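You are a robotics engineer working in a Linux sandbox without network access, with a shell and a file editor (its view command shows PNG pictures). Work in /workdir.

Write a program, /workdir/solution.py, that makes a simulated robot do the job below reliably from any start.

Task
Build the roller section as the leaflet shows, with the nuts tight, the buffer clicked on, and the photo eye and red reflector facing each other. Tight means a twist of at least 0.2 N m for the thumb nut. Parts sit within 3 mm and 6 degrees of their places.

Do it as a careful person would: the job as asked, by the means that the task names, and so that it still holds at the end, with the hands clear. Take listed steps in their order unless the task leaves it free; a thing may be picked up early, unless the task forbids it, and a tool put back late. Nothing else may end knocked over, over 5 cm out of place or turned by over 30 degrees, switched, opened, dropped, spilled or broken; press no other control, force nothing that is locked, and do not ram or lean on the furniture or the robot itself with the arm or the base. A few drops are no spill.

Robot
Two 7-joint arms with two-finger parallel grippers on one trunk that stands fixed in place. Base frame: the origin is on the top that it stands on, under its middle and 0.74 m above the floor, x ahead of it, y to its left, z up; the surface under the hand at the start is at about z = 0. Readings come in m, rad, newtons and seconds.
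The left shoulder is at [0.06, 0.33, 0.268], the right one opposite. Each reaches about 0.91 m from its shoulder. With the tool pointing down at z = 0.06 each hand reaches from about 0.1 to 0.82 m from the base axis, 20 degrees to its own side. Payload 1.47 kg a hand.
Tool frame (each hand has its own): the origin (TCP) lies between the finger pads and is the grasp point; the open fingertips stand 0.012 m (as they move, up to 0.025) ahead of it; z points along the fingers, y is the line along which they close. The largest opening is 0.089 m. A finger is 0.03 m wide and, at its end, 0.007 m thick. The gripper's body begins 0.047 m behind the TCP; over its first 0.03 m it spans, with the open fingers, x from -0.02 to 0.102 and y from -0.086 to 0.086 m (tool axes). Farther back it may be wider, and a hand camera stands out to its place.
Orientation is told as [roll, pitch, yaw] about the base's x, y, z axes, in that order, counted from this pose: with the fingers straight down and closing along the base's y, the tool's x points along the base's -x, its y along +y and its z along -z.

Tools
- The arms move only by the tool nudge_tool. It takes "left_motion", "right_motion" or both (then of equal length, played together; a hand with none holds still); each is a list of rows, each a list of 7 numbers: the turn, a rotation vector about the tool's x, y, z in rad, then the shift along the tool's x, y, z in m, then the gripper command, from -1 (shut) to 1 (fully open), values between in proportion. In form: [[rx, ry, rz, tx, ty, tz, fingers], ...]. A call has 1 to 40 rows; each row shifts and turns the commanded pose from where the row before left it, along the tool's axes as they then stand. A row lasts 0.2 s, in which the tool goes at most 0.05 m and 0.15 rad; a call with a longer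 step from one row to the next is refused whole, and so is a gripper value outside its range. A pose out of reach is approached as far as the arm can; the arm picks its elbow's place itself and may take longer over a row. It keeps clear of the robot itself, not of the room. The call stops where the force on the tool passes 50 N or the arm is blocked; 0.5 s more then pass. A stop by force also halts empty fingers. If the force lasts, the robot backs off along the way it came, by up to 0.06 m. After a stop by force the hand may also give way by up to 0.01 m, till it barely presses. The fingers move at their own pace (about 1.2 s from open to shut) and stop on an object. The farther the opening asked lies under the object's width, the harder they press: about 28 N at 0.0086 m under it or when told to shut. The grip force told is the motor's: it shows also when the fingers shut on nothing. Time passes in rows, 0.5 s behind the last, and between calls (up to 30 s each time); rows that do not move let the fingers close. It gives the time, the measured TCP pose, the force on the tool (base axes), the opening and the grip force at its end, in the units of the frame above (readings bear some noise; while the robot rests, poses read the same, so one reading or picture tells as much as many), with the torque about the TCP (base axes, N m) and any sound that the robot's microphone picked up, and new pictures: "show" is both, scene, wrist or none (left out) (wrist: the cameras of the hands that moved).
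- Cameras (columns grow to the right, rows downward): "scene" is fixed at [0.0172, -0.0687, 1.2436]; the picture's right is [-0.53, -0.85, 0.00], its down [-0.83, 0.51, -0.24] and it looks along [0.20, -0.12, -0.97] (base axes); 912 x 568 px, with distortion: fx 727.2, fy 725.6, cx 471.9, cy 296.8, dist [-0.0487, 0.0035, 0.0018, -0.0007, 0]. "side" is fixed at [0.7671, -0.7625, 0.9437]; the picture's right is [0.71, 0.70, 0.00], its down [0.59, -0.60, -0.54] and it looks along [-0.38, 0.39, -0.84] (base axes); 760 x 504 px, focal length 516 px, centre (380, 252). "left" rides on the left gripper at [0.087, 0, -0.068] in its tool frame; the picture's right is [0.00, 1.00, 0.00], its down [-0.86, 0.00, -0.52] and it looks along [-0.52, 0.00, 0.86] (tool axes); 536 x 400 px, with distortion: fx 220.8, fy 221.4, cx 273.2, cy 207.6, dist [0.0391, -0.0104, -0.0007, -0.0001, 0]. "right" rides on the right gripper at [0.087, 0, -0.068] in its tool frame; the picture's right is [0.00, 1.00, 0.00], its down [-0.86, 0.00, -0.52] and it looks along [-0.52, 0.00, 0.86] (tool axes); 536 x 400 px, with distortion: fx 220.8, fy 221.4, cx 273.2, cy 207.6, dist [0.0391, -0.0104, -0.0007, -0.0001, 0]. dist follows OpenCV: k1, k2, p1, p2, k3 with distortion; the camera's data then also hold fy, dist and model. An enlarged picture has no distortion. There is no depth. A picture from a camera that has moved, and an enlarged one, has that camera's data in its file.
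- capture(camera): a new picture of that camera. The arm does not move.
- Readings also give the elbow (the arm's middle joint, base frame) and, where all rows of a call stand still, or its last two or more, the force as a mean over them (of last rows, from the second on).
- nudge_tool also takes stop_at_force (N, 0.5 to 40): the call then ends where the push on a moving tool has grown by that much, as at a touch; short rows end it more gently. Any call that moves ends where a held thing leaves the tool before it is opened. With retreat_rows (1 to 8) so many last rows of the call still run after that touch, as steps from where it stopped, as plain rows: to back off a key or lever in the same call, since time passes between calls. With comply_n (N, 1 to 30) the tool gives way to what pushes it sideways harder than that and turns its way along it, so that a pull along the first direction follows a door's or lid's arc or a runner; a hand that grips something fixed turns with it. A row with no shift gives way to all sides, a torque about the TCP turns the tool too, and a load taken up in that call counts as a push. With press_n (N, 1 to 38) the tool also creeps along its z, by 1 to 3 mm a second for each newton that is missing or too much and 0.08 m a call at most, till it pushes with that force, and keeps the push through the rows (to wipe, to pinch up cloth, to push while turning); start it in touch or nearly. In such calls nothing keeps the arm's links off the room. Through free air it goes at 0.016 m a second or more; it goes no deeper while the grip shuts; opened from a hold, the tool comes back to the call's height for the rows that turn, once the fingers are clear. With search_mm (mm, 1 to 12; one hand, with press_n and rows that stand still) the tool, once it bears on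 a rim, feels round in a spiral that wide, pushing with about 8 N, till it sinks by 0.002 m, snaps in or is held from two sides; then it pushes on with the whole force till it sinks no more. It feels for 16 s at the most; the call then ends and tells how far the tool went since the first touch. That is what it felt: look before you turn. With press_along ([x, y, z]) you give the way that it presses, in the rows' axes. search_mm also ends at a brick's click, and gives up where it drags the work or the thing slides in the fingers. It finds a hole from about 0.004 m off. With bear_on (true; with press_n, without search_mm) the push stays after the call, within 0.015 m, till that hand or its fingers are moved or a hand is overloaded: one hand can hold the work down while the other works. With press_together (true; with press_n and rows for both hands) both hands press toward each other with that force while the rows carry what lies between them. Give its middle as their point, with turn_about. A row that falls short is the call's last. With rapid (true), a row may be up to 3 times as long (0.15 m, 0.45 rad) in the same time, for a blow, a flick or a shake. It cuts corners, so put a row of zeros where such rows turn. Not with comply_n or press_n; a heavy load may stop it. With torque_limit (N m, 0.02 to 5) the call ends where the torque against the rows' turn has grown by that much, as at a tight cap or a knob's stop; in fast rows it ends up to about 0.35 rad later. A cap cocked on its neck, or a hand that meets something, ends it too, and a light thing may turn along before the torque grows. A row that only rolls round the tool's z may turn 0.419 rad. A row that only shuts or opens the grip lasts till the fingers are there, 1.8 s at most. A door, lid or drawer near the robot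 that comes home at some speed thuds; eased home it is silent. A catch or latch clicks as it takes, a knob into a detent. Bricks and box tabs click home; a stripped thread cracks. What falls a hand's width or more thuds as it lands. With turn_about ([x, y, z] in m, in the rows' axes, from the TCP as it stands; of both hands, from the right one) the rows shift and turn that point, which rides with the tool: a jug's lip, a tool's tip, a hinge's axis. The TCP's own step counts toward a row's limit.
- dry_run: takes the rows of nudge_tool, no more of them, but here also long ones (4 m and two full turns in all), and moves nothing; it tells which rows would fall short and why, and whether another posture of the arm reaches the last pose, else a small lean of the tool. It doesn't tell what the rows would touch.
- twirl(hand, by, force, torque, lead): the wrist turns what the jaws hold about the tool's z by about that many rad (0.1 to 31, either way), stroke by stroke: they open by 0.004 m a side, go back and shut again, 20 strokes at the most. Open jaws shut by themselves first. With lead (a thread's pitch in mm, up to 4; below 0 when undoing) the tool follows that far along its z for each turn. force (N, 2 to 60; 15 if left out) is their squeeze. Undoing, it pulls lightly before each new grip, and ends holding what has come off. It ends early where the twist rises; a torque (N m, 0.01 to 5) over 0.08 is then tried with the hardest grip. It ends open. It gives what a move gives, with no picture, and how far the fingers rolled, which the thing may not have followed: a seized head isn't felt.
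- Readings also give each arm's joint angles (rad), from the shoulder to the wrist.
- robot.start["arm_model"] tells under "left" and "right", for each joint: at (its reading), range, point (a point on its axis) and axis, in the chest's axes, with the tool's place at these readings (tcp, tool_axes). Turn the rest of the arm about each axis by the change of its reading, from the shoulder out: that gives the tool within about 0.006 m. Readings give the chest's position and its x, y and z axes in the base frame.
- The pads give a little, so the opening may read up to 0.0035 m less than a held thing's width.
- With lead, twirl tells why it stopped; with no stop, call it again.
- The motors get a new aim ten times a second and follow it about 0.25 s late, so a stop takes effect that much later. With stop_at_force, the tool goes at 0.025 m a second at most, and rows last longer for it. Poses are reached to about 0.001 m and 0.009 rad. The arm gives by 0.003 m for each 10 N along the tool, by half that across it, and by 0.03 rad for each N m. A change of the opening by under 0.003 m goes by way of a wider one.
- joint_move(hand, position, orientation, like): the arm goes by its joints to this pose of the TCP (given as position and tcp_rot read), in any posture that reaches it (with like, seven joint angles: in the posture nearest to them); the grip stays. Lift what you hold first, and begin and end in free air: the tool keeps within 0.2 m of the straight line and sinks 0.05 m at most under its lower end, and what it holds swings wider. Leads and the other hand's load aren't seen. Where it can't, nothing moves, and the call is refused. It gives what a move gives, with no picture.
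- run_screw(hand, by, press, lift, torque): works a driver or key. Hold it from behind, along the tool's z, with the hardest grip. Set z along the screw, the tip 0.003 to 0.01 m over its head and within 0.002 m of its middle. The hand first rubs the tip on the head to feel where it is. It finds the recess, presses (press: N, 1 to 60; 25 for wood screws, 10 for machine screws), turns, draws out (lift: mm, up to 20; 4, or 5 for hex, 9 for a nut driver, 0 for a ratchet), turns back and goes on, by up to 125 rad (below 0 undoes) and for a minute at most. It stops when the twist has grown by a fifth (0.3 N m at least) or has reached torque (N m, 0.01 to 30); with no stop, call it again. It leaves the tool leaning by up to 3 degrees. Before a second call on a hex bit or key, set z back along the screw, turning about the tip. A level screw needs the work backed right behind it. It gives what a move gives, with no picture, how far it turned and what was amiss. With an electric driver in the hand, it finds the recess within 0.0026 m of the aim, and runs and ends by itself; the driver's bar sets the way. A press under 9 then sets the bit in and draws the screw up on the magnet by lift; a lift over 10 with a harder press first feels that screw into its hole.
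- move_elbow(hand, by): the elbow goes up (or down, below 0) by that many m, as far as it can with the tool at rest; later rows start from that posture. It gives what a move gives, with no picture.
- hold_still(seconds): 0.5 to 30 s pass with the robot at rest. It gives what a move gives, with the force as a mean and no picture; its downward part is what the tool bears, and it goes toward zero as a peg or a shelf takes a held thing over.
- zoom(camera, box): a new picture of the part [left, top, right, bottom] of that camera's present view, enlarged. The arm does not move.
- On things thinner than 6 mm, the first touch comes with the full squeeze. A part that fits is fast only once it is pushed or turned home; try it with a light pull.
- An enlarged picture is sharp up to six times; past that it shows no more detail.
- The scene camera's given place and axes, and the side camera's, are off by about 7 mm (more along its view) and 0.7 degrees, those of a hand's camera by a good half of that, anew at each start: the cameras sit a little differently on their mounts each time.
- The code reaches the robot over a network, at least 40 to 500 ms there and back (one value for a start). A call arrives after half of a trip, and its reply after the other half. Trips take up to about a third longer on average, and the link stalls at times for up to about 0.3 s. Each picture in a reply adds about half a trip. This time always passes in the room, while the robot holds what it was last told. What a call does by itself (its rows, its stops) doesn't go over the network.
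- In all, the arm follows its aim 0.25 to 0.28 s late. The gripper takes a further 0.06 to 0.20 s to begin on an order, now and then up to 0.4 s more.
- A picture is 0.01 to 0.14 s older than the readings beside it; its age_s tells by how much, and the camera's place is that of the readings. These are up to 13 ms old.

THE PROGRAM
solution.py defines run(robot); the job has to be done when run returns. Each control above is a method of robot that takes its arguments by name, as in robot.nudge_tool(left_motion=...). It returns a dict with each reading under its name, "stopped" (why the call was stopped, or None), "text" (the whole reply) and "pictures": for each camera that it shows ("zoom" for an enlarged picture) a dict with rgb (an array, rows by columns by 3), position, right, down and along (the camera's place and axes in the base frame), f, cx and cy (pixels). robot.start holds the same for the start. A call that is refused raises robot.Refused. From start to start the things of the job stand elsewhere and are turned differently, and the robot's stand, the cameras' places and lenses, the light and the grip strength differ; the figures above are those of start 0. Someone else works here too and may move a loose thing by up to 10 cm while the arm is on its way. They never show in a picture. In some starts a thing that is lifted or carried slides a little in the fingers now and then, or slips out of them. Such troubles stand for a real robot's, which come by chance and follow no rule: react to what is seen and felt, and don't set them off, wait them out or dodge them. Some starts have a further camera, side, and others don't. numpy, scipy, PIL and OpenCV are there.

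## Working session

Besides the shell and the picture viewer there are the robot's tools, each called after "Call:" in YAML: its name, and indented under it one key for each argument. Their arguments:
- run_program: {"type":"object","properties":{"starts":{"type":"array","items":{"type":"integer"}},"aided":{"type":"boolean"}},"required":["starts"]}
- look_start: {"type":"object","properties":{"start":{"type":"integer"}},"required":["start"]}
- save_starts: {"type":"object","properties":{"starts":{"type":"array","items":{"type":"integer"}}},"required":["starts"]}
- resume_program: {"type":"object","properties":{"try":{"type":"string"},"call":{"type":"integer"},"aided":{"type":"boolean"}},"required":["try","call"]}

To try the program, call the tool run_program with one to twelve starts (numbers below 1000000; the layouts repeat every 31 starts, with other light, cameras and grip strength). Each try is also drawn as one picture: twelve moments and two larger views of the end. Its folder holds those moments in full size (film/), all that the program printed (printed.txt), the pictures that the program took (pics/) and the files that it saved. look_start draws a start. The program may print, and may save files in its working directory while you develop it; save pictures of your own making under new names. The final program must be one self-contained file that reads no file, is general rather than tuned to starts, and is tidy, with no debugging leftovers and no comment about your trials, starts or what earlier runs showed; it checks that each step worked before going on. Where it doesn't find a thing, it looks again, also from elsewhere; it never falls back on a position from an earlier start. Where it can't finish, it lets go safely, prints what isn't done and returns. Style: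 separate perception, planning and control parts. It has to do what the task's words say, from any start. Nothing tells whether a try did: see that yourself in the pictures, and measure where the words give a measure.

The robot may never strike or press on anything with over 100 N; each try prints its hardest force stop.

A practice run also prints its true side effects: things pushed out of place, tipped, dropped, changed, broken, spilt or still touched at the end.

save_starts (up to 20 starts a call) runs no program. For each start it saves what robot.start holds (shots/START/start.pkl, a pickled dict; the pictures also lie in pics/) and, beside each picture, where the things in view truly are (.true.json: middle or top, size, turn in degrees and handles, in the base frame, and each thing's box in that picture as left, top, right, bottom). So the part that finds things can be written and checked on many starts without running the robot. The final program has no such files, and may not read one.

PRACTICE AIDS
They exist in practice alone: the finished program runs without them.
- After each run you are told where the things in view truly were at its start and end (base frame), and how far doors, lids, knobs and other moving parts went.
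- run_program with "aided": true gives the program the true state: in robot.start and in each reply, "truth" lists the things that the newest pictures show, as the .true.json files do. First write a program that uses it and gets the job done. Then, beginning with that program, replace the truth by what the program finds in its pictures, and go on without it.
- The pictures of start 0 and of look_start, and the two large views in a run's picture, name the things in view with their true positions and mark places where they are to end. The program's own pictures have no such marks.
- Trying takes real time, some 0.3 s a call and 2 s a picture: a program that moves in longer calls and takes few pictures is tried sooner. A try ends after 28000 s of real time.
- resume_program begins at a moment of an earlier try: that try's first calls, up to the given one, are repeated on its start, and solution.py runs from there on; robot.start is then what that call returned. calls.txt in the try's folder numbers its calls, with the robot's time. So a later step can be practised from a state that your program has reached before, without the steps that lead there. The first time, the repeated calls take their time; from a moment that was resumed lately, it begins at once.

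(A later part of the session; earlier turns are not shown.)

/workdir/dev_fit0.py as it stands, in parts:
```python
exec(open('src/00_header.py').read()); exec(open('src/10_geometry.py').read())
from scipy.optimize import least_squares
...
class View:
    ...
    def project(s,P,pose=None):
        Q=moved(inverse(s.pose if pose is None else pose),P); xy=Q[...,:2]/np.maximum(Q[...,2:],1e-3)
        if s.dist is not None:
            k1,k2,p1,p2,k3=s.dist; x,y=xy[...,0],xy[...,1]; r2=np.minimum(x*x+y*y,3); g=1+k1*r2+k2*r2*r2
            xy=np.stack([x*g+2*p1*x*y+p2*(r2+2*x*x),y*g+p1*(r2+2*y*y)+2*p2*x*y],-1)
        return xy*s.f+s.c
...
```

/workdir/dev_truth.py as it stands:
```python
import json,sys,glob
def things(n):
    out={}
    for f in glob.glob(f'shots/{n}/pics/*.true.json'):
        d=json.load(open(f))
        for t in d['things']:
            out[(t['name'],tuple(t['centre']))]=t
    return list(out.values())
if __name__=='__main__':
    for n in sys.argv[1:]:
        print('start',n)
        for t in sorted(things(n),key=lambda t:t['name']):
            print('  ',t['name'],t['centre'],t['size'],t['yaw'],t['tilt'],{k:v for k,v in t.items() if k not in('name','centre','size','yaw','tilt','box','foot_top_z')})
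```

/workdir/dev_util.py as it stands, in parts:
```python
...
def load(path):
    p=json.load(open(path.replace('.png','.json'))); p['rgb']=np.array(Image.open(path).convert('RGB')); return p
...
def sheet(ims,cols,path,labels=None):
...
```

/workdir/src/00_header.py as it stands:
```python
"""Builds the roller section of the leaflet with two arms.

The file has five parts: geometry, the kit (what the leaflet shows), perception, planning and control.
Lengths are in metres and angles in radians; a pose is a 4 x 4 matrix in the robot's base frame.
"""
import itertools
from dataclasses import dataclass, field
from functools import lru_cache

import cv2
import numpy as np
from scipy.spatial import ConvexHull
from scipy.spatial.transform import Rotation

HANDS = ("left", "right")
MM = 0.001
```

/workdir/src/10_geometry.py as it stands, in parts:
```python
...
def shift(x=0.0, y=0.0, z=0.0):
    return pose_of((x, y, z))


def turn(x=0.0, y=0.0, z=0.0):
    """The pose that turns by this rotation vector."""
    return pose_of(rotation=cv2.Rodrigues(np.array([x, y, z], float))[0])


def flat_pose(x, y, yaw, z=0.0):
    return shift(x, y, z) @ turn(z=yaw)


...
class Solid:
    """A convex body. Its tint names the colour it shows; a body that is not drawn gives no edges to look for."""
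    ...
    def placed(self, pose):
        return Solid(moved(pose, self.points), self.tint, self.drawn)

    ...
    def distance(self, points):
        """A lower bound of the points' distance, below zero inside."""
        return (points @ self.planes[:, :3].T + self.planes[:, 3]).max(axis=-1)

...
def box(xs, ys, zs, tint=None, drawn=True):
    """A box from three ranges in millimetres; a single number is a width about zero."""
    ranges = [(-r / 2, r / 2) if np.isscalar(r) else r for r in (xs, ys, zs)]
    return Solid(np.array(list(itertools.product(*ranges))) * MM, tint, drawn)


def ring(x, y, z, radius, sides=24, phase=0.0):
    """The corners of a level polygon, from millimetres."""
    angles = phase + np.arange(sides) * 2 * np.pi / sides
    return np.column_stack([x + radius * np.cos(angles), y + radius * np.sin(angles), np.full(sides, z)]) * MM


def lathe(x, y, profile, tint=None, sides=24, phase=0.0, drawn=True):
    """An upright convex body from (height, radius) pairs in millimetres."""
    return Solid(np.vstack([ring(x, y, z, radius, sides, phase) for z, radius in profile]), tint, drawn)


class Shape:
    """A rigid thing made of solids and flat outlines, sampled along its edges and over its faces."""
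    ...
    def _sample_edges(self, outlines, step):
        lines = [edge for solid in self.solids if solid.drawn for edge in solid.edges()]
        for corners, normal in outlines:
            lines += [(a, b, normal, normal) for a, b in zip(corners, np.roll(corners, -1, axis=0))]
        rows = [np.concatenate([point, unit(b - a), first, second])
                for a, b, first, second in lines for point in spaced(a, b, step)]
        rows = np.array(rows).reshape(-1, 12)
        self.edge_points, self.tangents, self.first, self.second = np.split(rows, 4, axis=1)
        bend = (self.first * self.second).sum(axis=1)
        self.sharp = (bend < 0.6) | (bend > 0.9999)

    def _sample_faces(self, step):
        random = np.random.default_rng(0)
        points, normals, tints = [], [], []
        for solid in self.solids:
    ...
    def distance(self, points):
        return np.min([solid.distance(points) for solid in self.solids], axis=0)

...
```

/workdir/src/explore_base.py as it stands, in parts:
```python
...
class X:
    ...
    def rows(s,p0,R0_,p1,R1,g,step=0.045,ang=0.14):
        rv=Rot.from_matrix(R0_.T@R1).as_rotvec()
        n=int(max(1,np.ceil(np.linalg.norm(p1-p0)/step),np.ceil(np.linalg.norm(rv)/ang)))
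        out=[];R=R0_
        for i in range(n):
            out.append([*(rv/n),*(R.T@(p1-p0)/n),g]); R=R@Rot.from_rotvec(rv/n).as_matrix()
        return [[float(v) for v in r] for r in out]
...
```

```bash
cd /workdir; python3 - <<'E'
s=open('src/10_geometry.py').read()
s=s.replace('''        rows = np.array(rows).reshape(-1, 12)
        self.edge_points, self.tangents, self.first, self.second = np.split(rows, 4, axis=1)
''','''        rows = np.array(rows).reshape(-1, 12)
        points, _, first, second = np.split(rows, 4, axis=1)
        outside = self.distance(points + 0.1 * MM * (first + second)) > 0
        across = 0.1 * MM * (first - second)
        seam = outside & (np.minimum(self.distance(points + across), self.distance(points - across)) < -0.01 * MM)
        buried = self.distance(points) < -0.1 * MM
        self.edge_points, self.tangents, self.first, self.second = np.split(rows[~seam & ~buried], 4, axis=1)
''')
open('src/10_geometry.py','w').write(s)
E
cat > src/20_kit.py <<'E'

# ======================================================================================================================
# The kit: shapes in millimetres, and the places that the leaflet gives them
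# ======================================================================================================================

UP = np.array([0.0, 0.0, 1.0])
PLATE_TOP, STUD_TOP, PIN_TOP, POST_TOP = 10, 77, 41, 91
RAIL_MIDDLE, RAIL_SIDE, HOLE_REACH = -16.5, 70, 145
SLOTS = tuple(46 * (k - 2.5) for k in range(6))
STUDS = tuple((RAIL_MIDDLE + end * HOLE_REACH, side * RAIL_SIDE) for end in (-1, 1) for side in (1, -1))
POST_AT, POST_SIDE, PIN_AT, PIN_SIDE = 29.5, 98, 166.5, 25
SQUARE = dict(sides=4, phase=np.pi / 4)


def holes(places, radius, half_height, **polygon):
    """The mouths of upright through holes."""
    return [(ring(x, 0, side * half_height, radius, **polygon), side * UP) for x in places for side in (1, -1)]


def lying(solid):
    """An upright body laid along x."""
    return solid.placed(turn(y=np.pi / 2))


def plate_shape():
    arrow = [(-137, -99.5), (-47, -99.5), (-47, -107), (-17, -96.5), (-47, -86), (-47, -93.5), (-137, -93.5)]
    solids = [box(362.4, 223.4, (0, PLATE_TOP), "plain"), box((-137, -25), (-99, -94), (PLATE_TOP, 10.2), "red", False)]
    solids += [lathe(x, y, [(PLATE_TOP, 3), (STUD_TOP - 1, 3), (STUD_TOP, 2)], sides=16) for x, y in STUDS]
    for side in (1, -1):
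        solids.append(lathe(PIN_AT, side * PIN_SIDE, [(PLATE_TOP, 3), (PIN_TOP - 5, 3), (PIN_TOP, 1.5)], sides=16))
        solids.append(lathe(POST_AT, side * POST_SIDE, [(PLATE_TOP, 5.66), (POST_TOP - 5, 5.66), (POST_TOP, 2.8)], **SQUARE))
    return Shape(solids, [(np.array([(x, y, 10.3) for x, y in arrow]) * MM, UP)], step=4 * MM)


def rail_shape():
    solids = [box(316, 16, (-18, 5), "black")]
    walls = [(-158, 0)] + [(x + side * 4.5, side) for x in SLOTS for side in (-1, 1)] + [(158, 0)]
    for ends in zip(walls[::2], walls[1::2]):
        corners = [(x + side * chamfer, y, z) for x, side in ends for z, chamfer in ((5, 0), (14, 0), (18, 2.6))
                   for y in (-8, 8)]
        solids.append(Solid(np.array(corners) * MM, "black"))
    return Shape(solids, holes((-HOLE_REACH, HOLE_REACH), 4, 18, sides=12), step=3 * MM)


def roller_shape(tint):
    return Shape([lying(lathe(0, 0, [(-60, 16), (60, 16)], tint, sides=32)),
                  lying(lathe(0, 0, [(-76, 4), (76, 4)], sides=12))], step=3 * MM)


def rack_shape():
    solids = [box(290, (y - 6, y + 6), (0, 6), "wood") for y in (-40, 40)]
    solids += [box((x - 4, x + 4), 68, (0, 6), "wood") for x in (-139, 139)]
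    solids += [box((46.4 * k - 6, 46.4 * k + 6), (y - 6, y + 6), (6, 18), "wood") for k in range(-3, 4) for y in (-40, 40)]
    return Shape(solids, step=4 * MM)


BOARD = shift(z=3 * MM) @ turn(y=np.radians(-60))


def leaflet_shape():
    """The board leans back along x from its lower edge, over a flat foot."""
    return Shape([box((0, 300), 420, (-3, 0), "plain").placed(BOARD), box((0, 200), 420, (0, 3), drawn=False)], step=6 * MM)


def spins(count):
    return [turn(z=2 * np.pi * k / count) for k in range(count)]


FLIP = turn(x=np.pi)
ON_SIDE, ON_END = [turn(x=np.pi / 2)], [turn(y=np.pi / 2)]


@dataclass(frozen=True, eq=False)
class Kind:
    """A sort of thing.

    spin: how many turns about its upright axis look alike; flips: whether it is the same upside down;
    fallen: how else it can lie; grips: (yaw of the fingers, width, height of the fingertips) when it is upright.
    """
    name: str
    count: int
    shape: Shape
    tint: str
    spin: int = 2
    flips: bool = False
    fallen: tuple = ()
    grips: tuple = ()

    @property
    def symmetries(self):
        return [flip @ spin for flip in ([np.eye(4), FLIP] if self.flips else [np.eye(4)]) for spin in spins(self.spin)]


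def grips(count, width, tips):
    return tuple((2 * np.pi * k / count, width * MM, tips * MM) for k in range(count))


ALL_ROUND = (turn(x=np.pi / 2), turn(x=-np.pi / 2), turn(y=-np.pi / 2))
PLATE = Kind("bed plate", 1, plate_shape(), "plain", spin=1)
LEAFLET = Kind("leaflet", 1, leaflet_shape(), "plain", spin=1)
RACK = Kind("roller rack", 1, rack_shape(), "wood")
RAIL = Kind("side rail", 2, rail_shape(), "black", fallen=(*ON_SIDE, FLIP), grips=grips(2, 16, -11))
BAR = Kind("guide bar", 2, Shape([box(316, 16, 18, "yellow")], holes((-HOLE_REACH, HOLE_REACH), 4, 9, sides=12), 3 * MM),
           "yellow", flips=True, fallen=(*ON_SIDE,), grips=grips(2, 16, -1.5))
STEEL_ROLLER = Kind("steel roller", 4, roller_shape("steel"), "steel", grips=grips(2, 32, -6))
RED_ROLLER = Kind("red roller", 2, roller_shape("red"), "red", grips=grips(2, 32, -6))
NUT = Kind("thumb nut", 4, Shape([lathe(0, 0, [(-6, 13.7), (6, 13.7)], "gold")], holes((0,), 3.3, 6, sides=12), 1.5 * MM),
           "gold", spin=24, flips=True, fallen=(*ON_SIDE,), grips=grips(24, 27, -4))
STOP = Kind("end stop", 1, Shape([box(84, 14, 62, "blue")], holes((-PIN_SIDE, PIN_SIDE), 4, 31, sides=12)),
            "blue", flips=True, fallen=(*ON_SIDE, *ON_END), grips=grips(2, 14, 1))
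BUFFER = Kind("buffer", 1, Shape([box(72, 24.4, (3, 10), "black"), box(72, (7.2, 12.2), (-10, 3), "black"),
                                  box(72, (-12.2, -7.2), (-10, 3), "black")], step=1.5 * MM),
              "black", fallen=(*ON_SIDE, *ON_END, FLIP), grips=grips(2, 24.4, -6))
SLEEVE = Kind("post sleeve", 2, Shape([box(19.6, 19.6, 56, "grey")], holes((0,), 6.5, 28, **SQUARE), 1.5 * MM),
              "grey", spin=4, flips=True, fallen=(*ON_SIDE,), grips=grips(4, 20, 0))
EYE = Kind("photo eye", 1, Shape([box((-9.6, 16.2), 21.8, 22, "orange"), lying(lathe(0, 0, [(16.2, 8), (24.4, 8)], "black"))],
                                 holes((0,), 6.5, 11, **SQUARE), 1.5 * MM),
           "orange", spin=1, flips=True, fallen=(*ON_SIDE, *ON_END, turn(y=-np.pi / 2)), grips=grips(2, 22, -8))
REFLECTOR = Kind("reflector", 1, Shape([box((-9.6, 16), 29.8, 22, "white"), box((16, 18.4), 26, 18, "red")],
                                       holes((0,), 6.5, 11, **SQUARE), 1.5 * MM),
                 "white", spin=1, flips=True, fallen=(*ON_SIDE, *ON_END, turn(y=-np.pi / 2)), grips=grips(2, 30, -8))
PARTS = (RAIL, BAR, RED_ROLLER, STEEL_ROLLER, STOP, BUFFER, EYE, REFLECTOR, SLEEVE, NUT)

E
cat > dev_gt.py <<'E'
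# truth -> (kind, pose); needs the kit in the namespace
def truth_poses(things):
    out=[]
    for t in things:
        c=np.array(t['centre']); y=np.radians(t['yaw']); n=t['name']
        k={'conveyor bed plate':PLATE,'slotted side rail':RAIL,'guide bar':BAR,'steel roller':STEEL_ROLLER,'red rubber roller':RED_ROLLER,'end stop':STOP,'post sleeve':SLEEVE,'photo eye':EYE,'reflector':REFLECTOR}.get(n)
        if k is None: continue
        if k is PLATE: c[2]=0
        if k in(STOP,EYE): y+=np.pi/2
        if k is REFLECTOR: y-=np.pi/2
        P=flat_pose(c[0],c[1],y,c[2])
        if k in(EYE,REFLECTOR): P=P@shift(-k.shape.middle[0])
        out.append((k,P))
    return out
E
cat > /tmp/a.py <<'E'
exec(open('dev_fit0.py').read()); exec(open('src/20_kit.py').read()); exec(open('dev_gt.py').read())
import pickle,collections
from dev_truth import things
from dev_util import sheet
np.set_printoptions(precision=2,suppress=True,linewidth=180)
for f in ('006','007'):
  L=pickle.load(open(f'runs/{f}_start5/log.pkl','rb'))
  for e in L[:10:2] if f=='006' else L[:5]:
    v=View(e[2]); u,w=np.meshgrid(np.arange(0.12,0.3,0.005),np.arange(-0.2,0.2,0.005)); uv=v.project(np.dstack([u,w,u*0])).reshape(-1,2).round().astype(int)
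    k=(uv[:,0]>0)&(uv[:,0]<536)&(uv[:,1]>0)&(uv[:,1]<250)
    if k.sum()>50: m=np.median(v.rgb[uv[k,1],uv[k,0]],0); print(f,m,m/m[1])
ims=[]
for n in range(31):
    s=pickle.load(open(f'shots/{n}/start.pkl','rb'))
    if n%2==0 and n<24: ims.append(s['pictures']['left' if n%4 else 'right']['rgb'])
sheet(ims,4,'pics/m1.png',range(0,24,2))
E
./py /tmp/a.py
```

```text
006 [162. 157. 128.] [1.03 1.   0.82]
006 [160. 155. 126.] [1.03 1.   0.81]
006 [175. 170. 139.] [1.03 1.   0.82]
006 [167. 162. 131.] [1.03 1.   0.81]
006 [156. 151. 123.] [1.03 1.   0.81]
007 [176.  171.  141.5] [1.03 1.   0.83]
007 [146. 141. 113.] [1.04 1.   0.8 ]
007 [149. 144. 116.] [1.03 1.   0.81]
```

View /workdir/pics/m1.png

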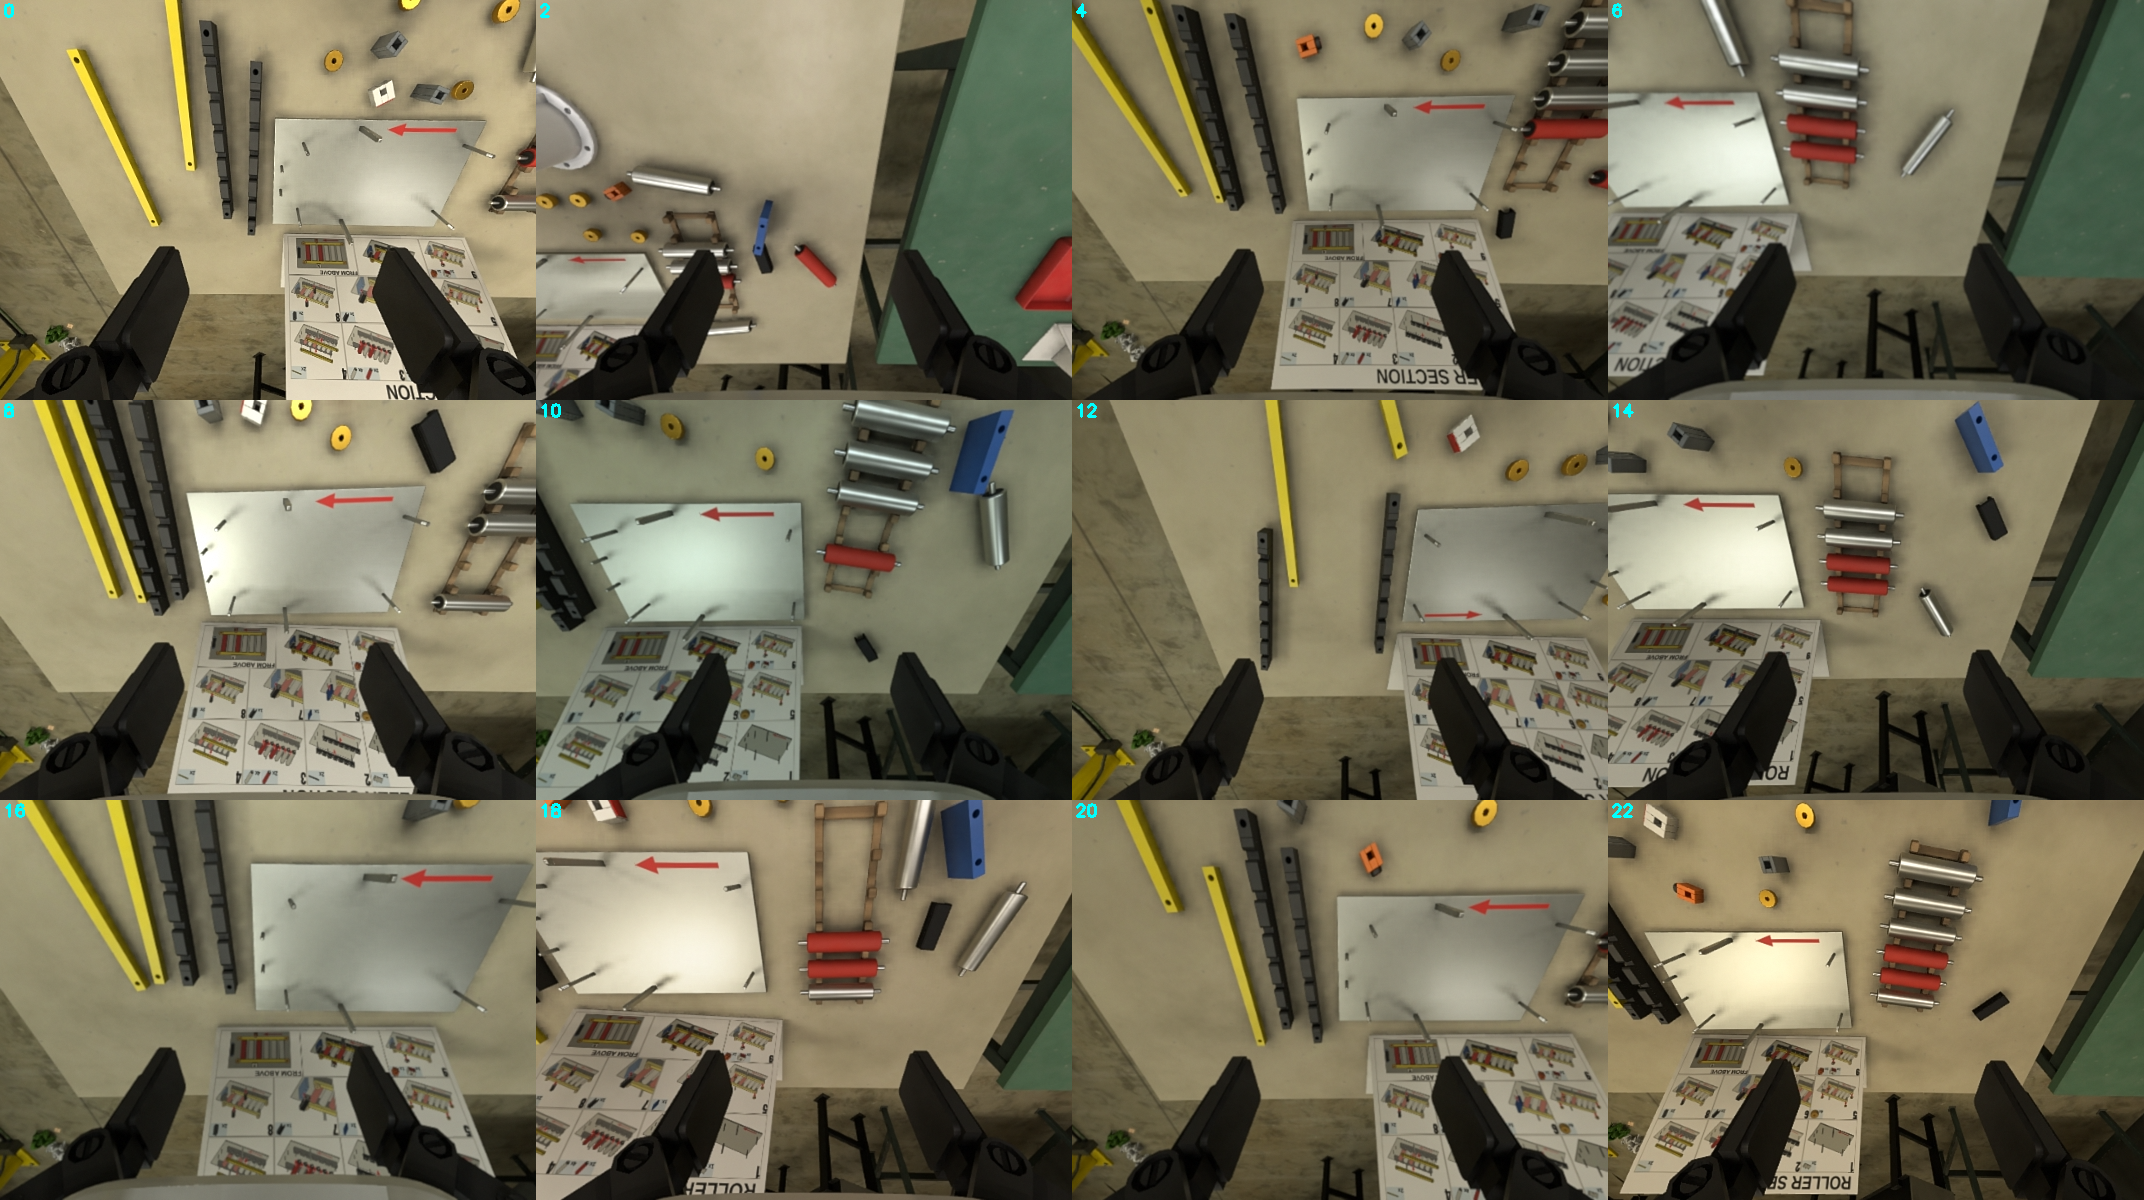

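```bash
cd /workdir && ls -la . src runs && cat src/00_header.py src/10_geometry.py
```

```text
.:
total 52
drwxr-xr-x  7 agent agent 4096 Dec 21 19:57 .
drwxr-xr-x 22 root  root  4096 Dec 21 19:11 ..
-rw-r--r--  1 agent agent 2633 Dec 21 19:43 dev_fit0.py
-rw-r--r--  1 agent agent  681 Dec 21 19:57 dev_gt.py
-rw-r--r--  1 agent agent  547 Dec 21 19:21 dev_truth.py
-rw-r--r--  1 agent agent 1547 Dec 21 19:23 dev_util.py
drwxr-xr-x  2 agent agent 4096 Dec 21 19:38 pics
-rwxr-xr-x  1 agent agent   96 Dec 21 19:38 py
drwxr-xr-x  7 agent agent 4096 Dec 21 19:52 runs
drwxr-xr-x 33 agent agent 4096 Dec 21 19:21 shots
-rw-r--r--  1 agent agent 3587 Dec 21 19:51 solution.py
drwxr-xr-x  2 agent agent 4096 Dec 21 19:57 src
drwxr-xr-x  3 agent agent 4096 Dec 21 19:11 start0

runs:
total 28
drwxr-xr-x 7 agent agent 4096 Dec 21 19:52 .
drwxr-xr-x 7 agent agent 4096 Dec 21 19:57 ..
drwxr-xr-x 4 agent agent 4096 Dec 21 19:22 003_start5
drwxr-xr-x 4 agent agent 4096 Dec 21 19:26 004_start5
drwxr-xr-x 4 agent agent 4096 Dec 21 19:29 005_start5
drwxr-xr-x 4 agent agent 4096 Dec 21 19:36 006_start5
drwxr-xr-x 4 agent agent 4096 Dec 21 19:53 007_start5

src:
total 32
drwxr-xr-x 2 agent agent 4096 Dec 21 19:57 .
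drwxr-xr-x 7 agent agent 4096 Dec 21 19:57 ..
-rw-r--r-- 1 agent agent  506 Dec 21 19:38 00_header.py
-rw-r--r-- 1 agent agent 7396 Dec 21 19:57 10_geometry.py
-rw-r--r-- 1 agent agent 6284 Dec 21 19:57 20_kit.py
-rw-r--r-- 1 agent agent 1939 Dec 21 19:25 explore_base.py
"""Builds the roller section of the leaflet with two arms.

The file has five parts: geometry, the kit (what the leaflet shows), perception, planning and control.
Lengths are in metres and angles in radians; a pose is a 4 x 4 matrix in the robot's base frame.
"""
import itertools
from dataclasses import dataclass, field
from functools import lru_cache

import cv2
import numpy as np
from scipy.spatial import ConvexHull
from scipy.spatial.transform import Rotation

HANDS = ("left", "right")
MM = 0.001


# ======================================================================================================================
# Geometry
# ======================================================================================================================

def pose_of(position=(0.0, 0.0, 0.0), rotation=None):
    pose = np.eye(4)
    pose[:3, 3] = position
    if rotation is not None:
        pose[:3, :3] = rotation
    return pose


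def shift(x=0.0, y=0.0, z=0.0):
    return pose_of((x, y, z))


def turn(x=0.0, y=0.0, z=0.0):
    """The pose that turns by this rotation vector."""
    return pose_of(rotation=cv2.Rodrigues(np.array([x, y, z], float))[0])


def flat_pose(x, y, yaw, z=0.0):
    return shift(x, y, z) @ turn(z=yaw)


def twist(values):
    """The pose for three shifts and a rotation vector."""
    return shift(*values[:3]) @ turn(*values[3:6])


def inverse(pose):
    return pose_of(-pose[:3, :3].T @ pose[:3, 3], pose[:3, :3].T)


def moved(pose, points):
    return np.asarray(points) @ pose[:3, :3].T + pose[:3, 3]


def rotation_vector(pose):
    return Rotation.from_matrix(pose[:3, :3]).as_rotvec()


def gap(a, b):
    """Distance and angle between two poses."""
    return float(np.linalg.norm(a[:3, 3] - b[:3, 3])), float(np.linalg.norm(rotation_vector(inverse(a) @ b)))


def yaw_of(pose):
    return float(np.arctan2(pose[1, 0], pose[0, 0]))


def wrapped(angle, period=2 * np.pi):
    return (angle + period / 2) % period - period / 2


def unit(vectors):
    return vectors / np.maximum(np.linalg.norm(vectors, axis=-1, keepdims=True), 1e-12)


def spaced(a, b, step):
    """Evenly spaced points between a and b, without the ends."""
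    count = max(1, round(np.linalg.norm(b - a) / step))
    return a + (np.arange(count)[:, None] + 0.5) / count * (b - a)


class Solid:
    """A convex body. Its tint names the colour it shows; a body that is not drawn gives no edges to look for."""

    def __init__(self, points, tint=None, drawn=True):
        self.points, self.tint, self.drawn = np.asarray(points, float), tint, drawn
        self.hull = ConvexHull(self.points)
        self.planes = self.hull.equations[np.unique(self.hull.equations.round(6), axis=0, return_index=True)[1]]

    def placed(self, pose):
        return Solid(moved(pose, self.points), self.tint, self.drawn)

    def edges(self):
        """Each edge's two ends and the normals of the two faces that meet there."""
        hull = self.hull
        for face, neighbours in enumerate(hull.neighbors):
            for corner, other in enumerate(neighbours):
                first, second = hull.equations[face, :3], hull.equations[other, :3]
                if other > face and first @ second < 0.9999:
                    a, b = self.points[np.delete(hull.simplices[face], corner)]
                    yield a, b, first, second

    def distance(self, points):
        """A lower bound of the points' distance, below zero inside."""
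        return (points @ self.planes[:, :3].T + self.planes[:, 3]).max(axis=-1)

    def hides(self, points, eye, margin):
        """Which points lie behind this body, grown by the margin, as seen from the eye."""
        at_point = points @ self.planes[:, :3].T + self.planes[:, 3] - margin
        rate = self.planes[:, :3] @ eye + self.planes[:, 3] - margin - at_point
        crossing = -at_point / np.where(np.abs(rate) < 1e-12, 1e-12, rate)
        enter = np.where(rate < 0, crossing, 0.0).max(axis=1)
        leave = np.where(rate >= 0, crossing, 1.0).min(axis=1)
        return np.maximum(enter, 0.0) < np.minimum(leave, 1.0)


def box(xs, ys, zs, tint=None, drawn=True):
    """A box from three ranges in millimetres; a single number is a width about zero."""
    ranges = [(-r / 2, r / 2) if np.isscalar(r) else r for r in (xs, ys, zs)]
    return Solid(np.array(list(itertools.product(*ranges))) * MM, tint, drawn)


def ring(x, y, z, radius, sides=24, phase=0.0):
    """The corners of a level polygon, from millimetres."""
    angles = phase + np.arange(sides) * 2 * np.pi / sides
    return np.column_stack([x + radius * np.cos(angles), y + radius * np.sin(angles), np.full(sides, z)]) * MM


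def lathe(x, y, profile, tint=None, sides=24, phase=0.0, drawn=True):
    """An upright convex body from (height, radius) pairs in millimetres."""
    return Solid(np.vstack([ring(x, y, z, radius, sides, phase) for z, radius in profile]), tint, drawn)


class Shape:
    """A rigid thing made of solids and flat outlines, sampled along its edges and over its faces."""

    def __init__(self, solids, outlines=(), step=2 * MM):
        self.solids = list(solids)
        self.corners = np.vstack([solid.points for solid in self.solids])
        self.low, self.high = self.corners.min(axis=0), self.corners.max(axis=0)
        self.middle, self.radius = (self.low + self.high) / 2, np.linalg.norm(self.high - self.low) / 2
        self._sample_edges(outlines, step)
        self._sample_faces(step)

    def _sample_edges(self, outlines, step):
        lines = [edge for solid in self.solids if solid.drawn for edge in solid.edges()]
        for corners, normal in outlines:
            lines += [(a, b, normal, normal) for a, b in zip(corners, np.roll(corners, -1, axis=0))]
        rows = [np.concatenate([point, unit(b - a), first, second])
                for a, b, first, second in lines for point in spaced(a, b, step)]
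        rows = np.array(rows).reshape(-1, 12)
        points, _, first, second = np.split(rows, 4, axis=1)
        outside = self.distance(points + 0.1 * MM * (first + second)) > 0
        across = 0.1 * MM * (first - second)
        seam = outside & (np.minimum(self.distance(points + across), self.distance(points - across)) < -0.01 * MM)
        buried = self.distance(points) < -0.1 * MM
        self.edge_points, self.tangents, self.first, self.second = np.split(rows[~seam & ~buried], 4, axis=1)
        bend = (self.first * self.second).sum(axis=1)
        self.sharp = (bend < 0.6) | (bend > 0.9999)

    def _sample_faces(self, step):
        random = np.random.default_rng(0)
        points, normals, tints = [], [], []
        for solid in self.solids:
            triangles = solid.points[solid.hull.simplices]
            areas = np.linalg.norm(np.cross(triangles[:, 1] - triangles[:, 0], triangles[:, 2] - triangles[:, 0]), axis=1)
            count = int(np.clip(areas.sum() / (2 * step) ** 2, 12, 600))
            chosen = random.choice(len(areas), count, p=areas / areas.sum())
            points.append(np.einsum("nk,nkd->nd", random.dirichlet([1, 1, 1], count), triangles[chosen]))
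            normals.append(solid.hull.equations[chosen, :3])
            tints += [solid.tint or ""] * count
        self.face_points, self.face_normals, self.face_tints = np.vstack(points), np.vstack(normals), np.array(tints)

    def distance(self, points):
        return np.min([solid.distance(points) for solid in self.solids], axis=0)

    def hides(self, points, eye, margin):
        sight = points - eye
        along = np.clip((sight @ (self.middle - eye)) / (sight * sight).sum(axis=1), 0.0, 1.0)
        near = np.linalg.norm(eye + along[:, None] * sight - self.middle, axis=1) < self.radius + abs(margin)
        hidden = np.zeros(len(points), bool)
        if near.any():
            hidden[near] = np.any([solid.hides(points[near], eye, margin) for solid in self.solids], axis=0)
        return hidden
```

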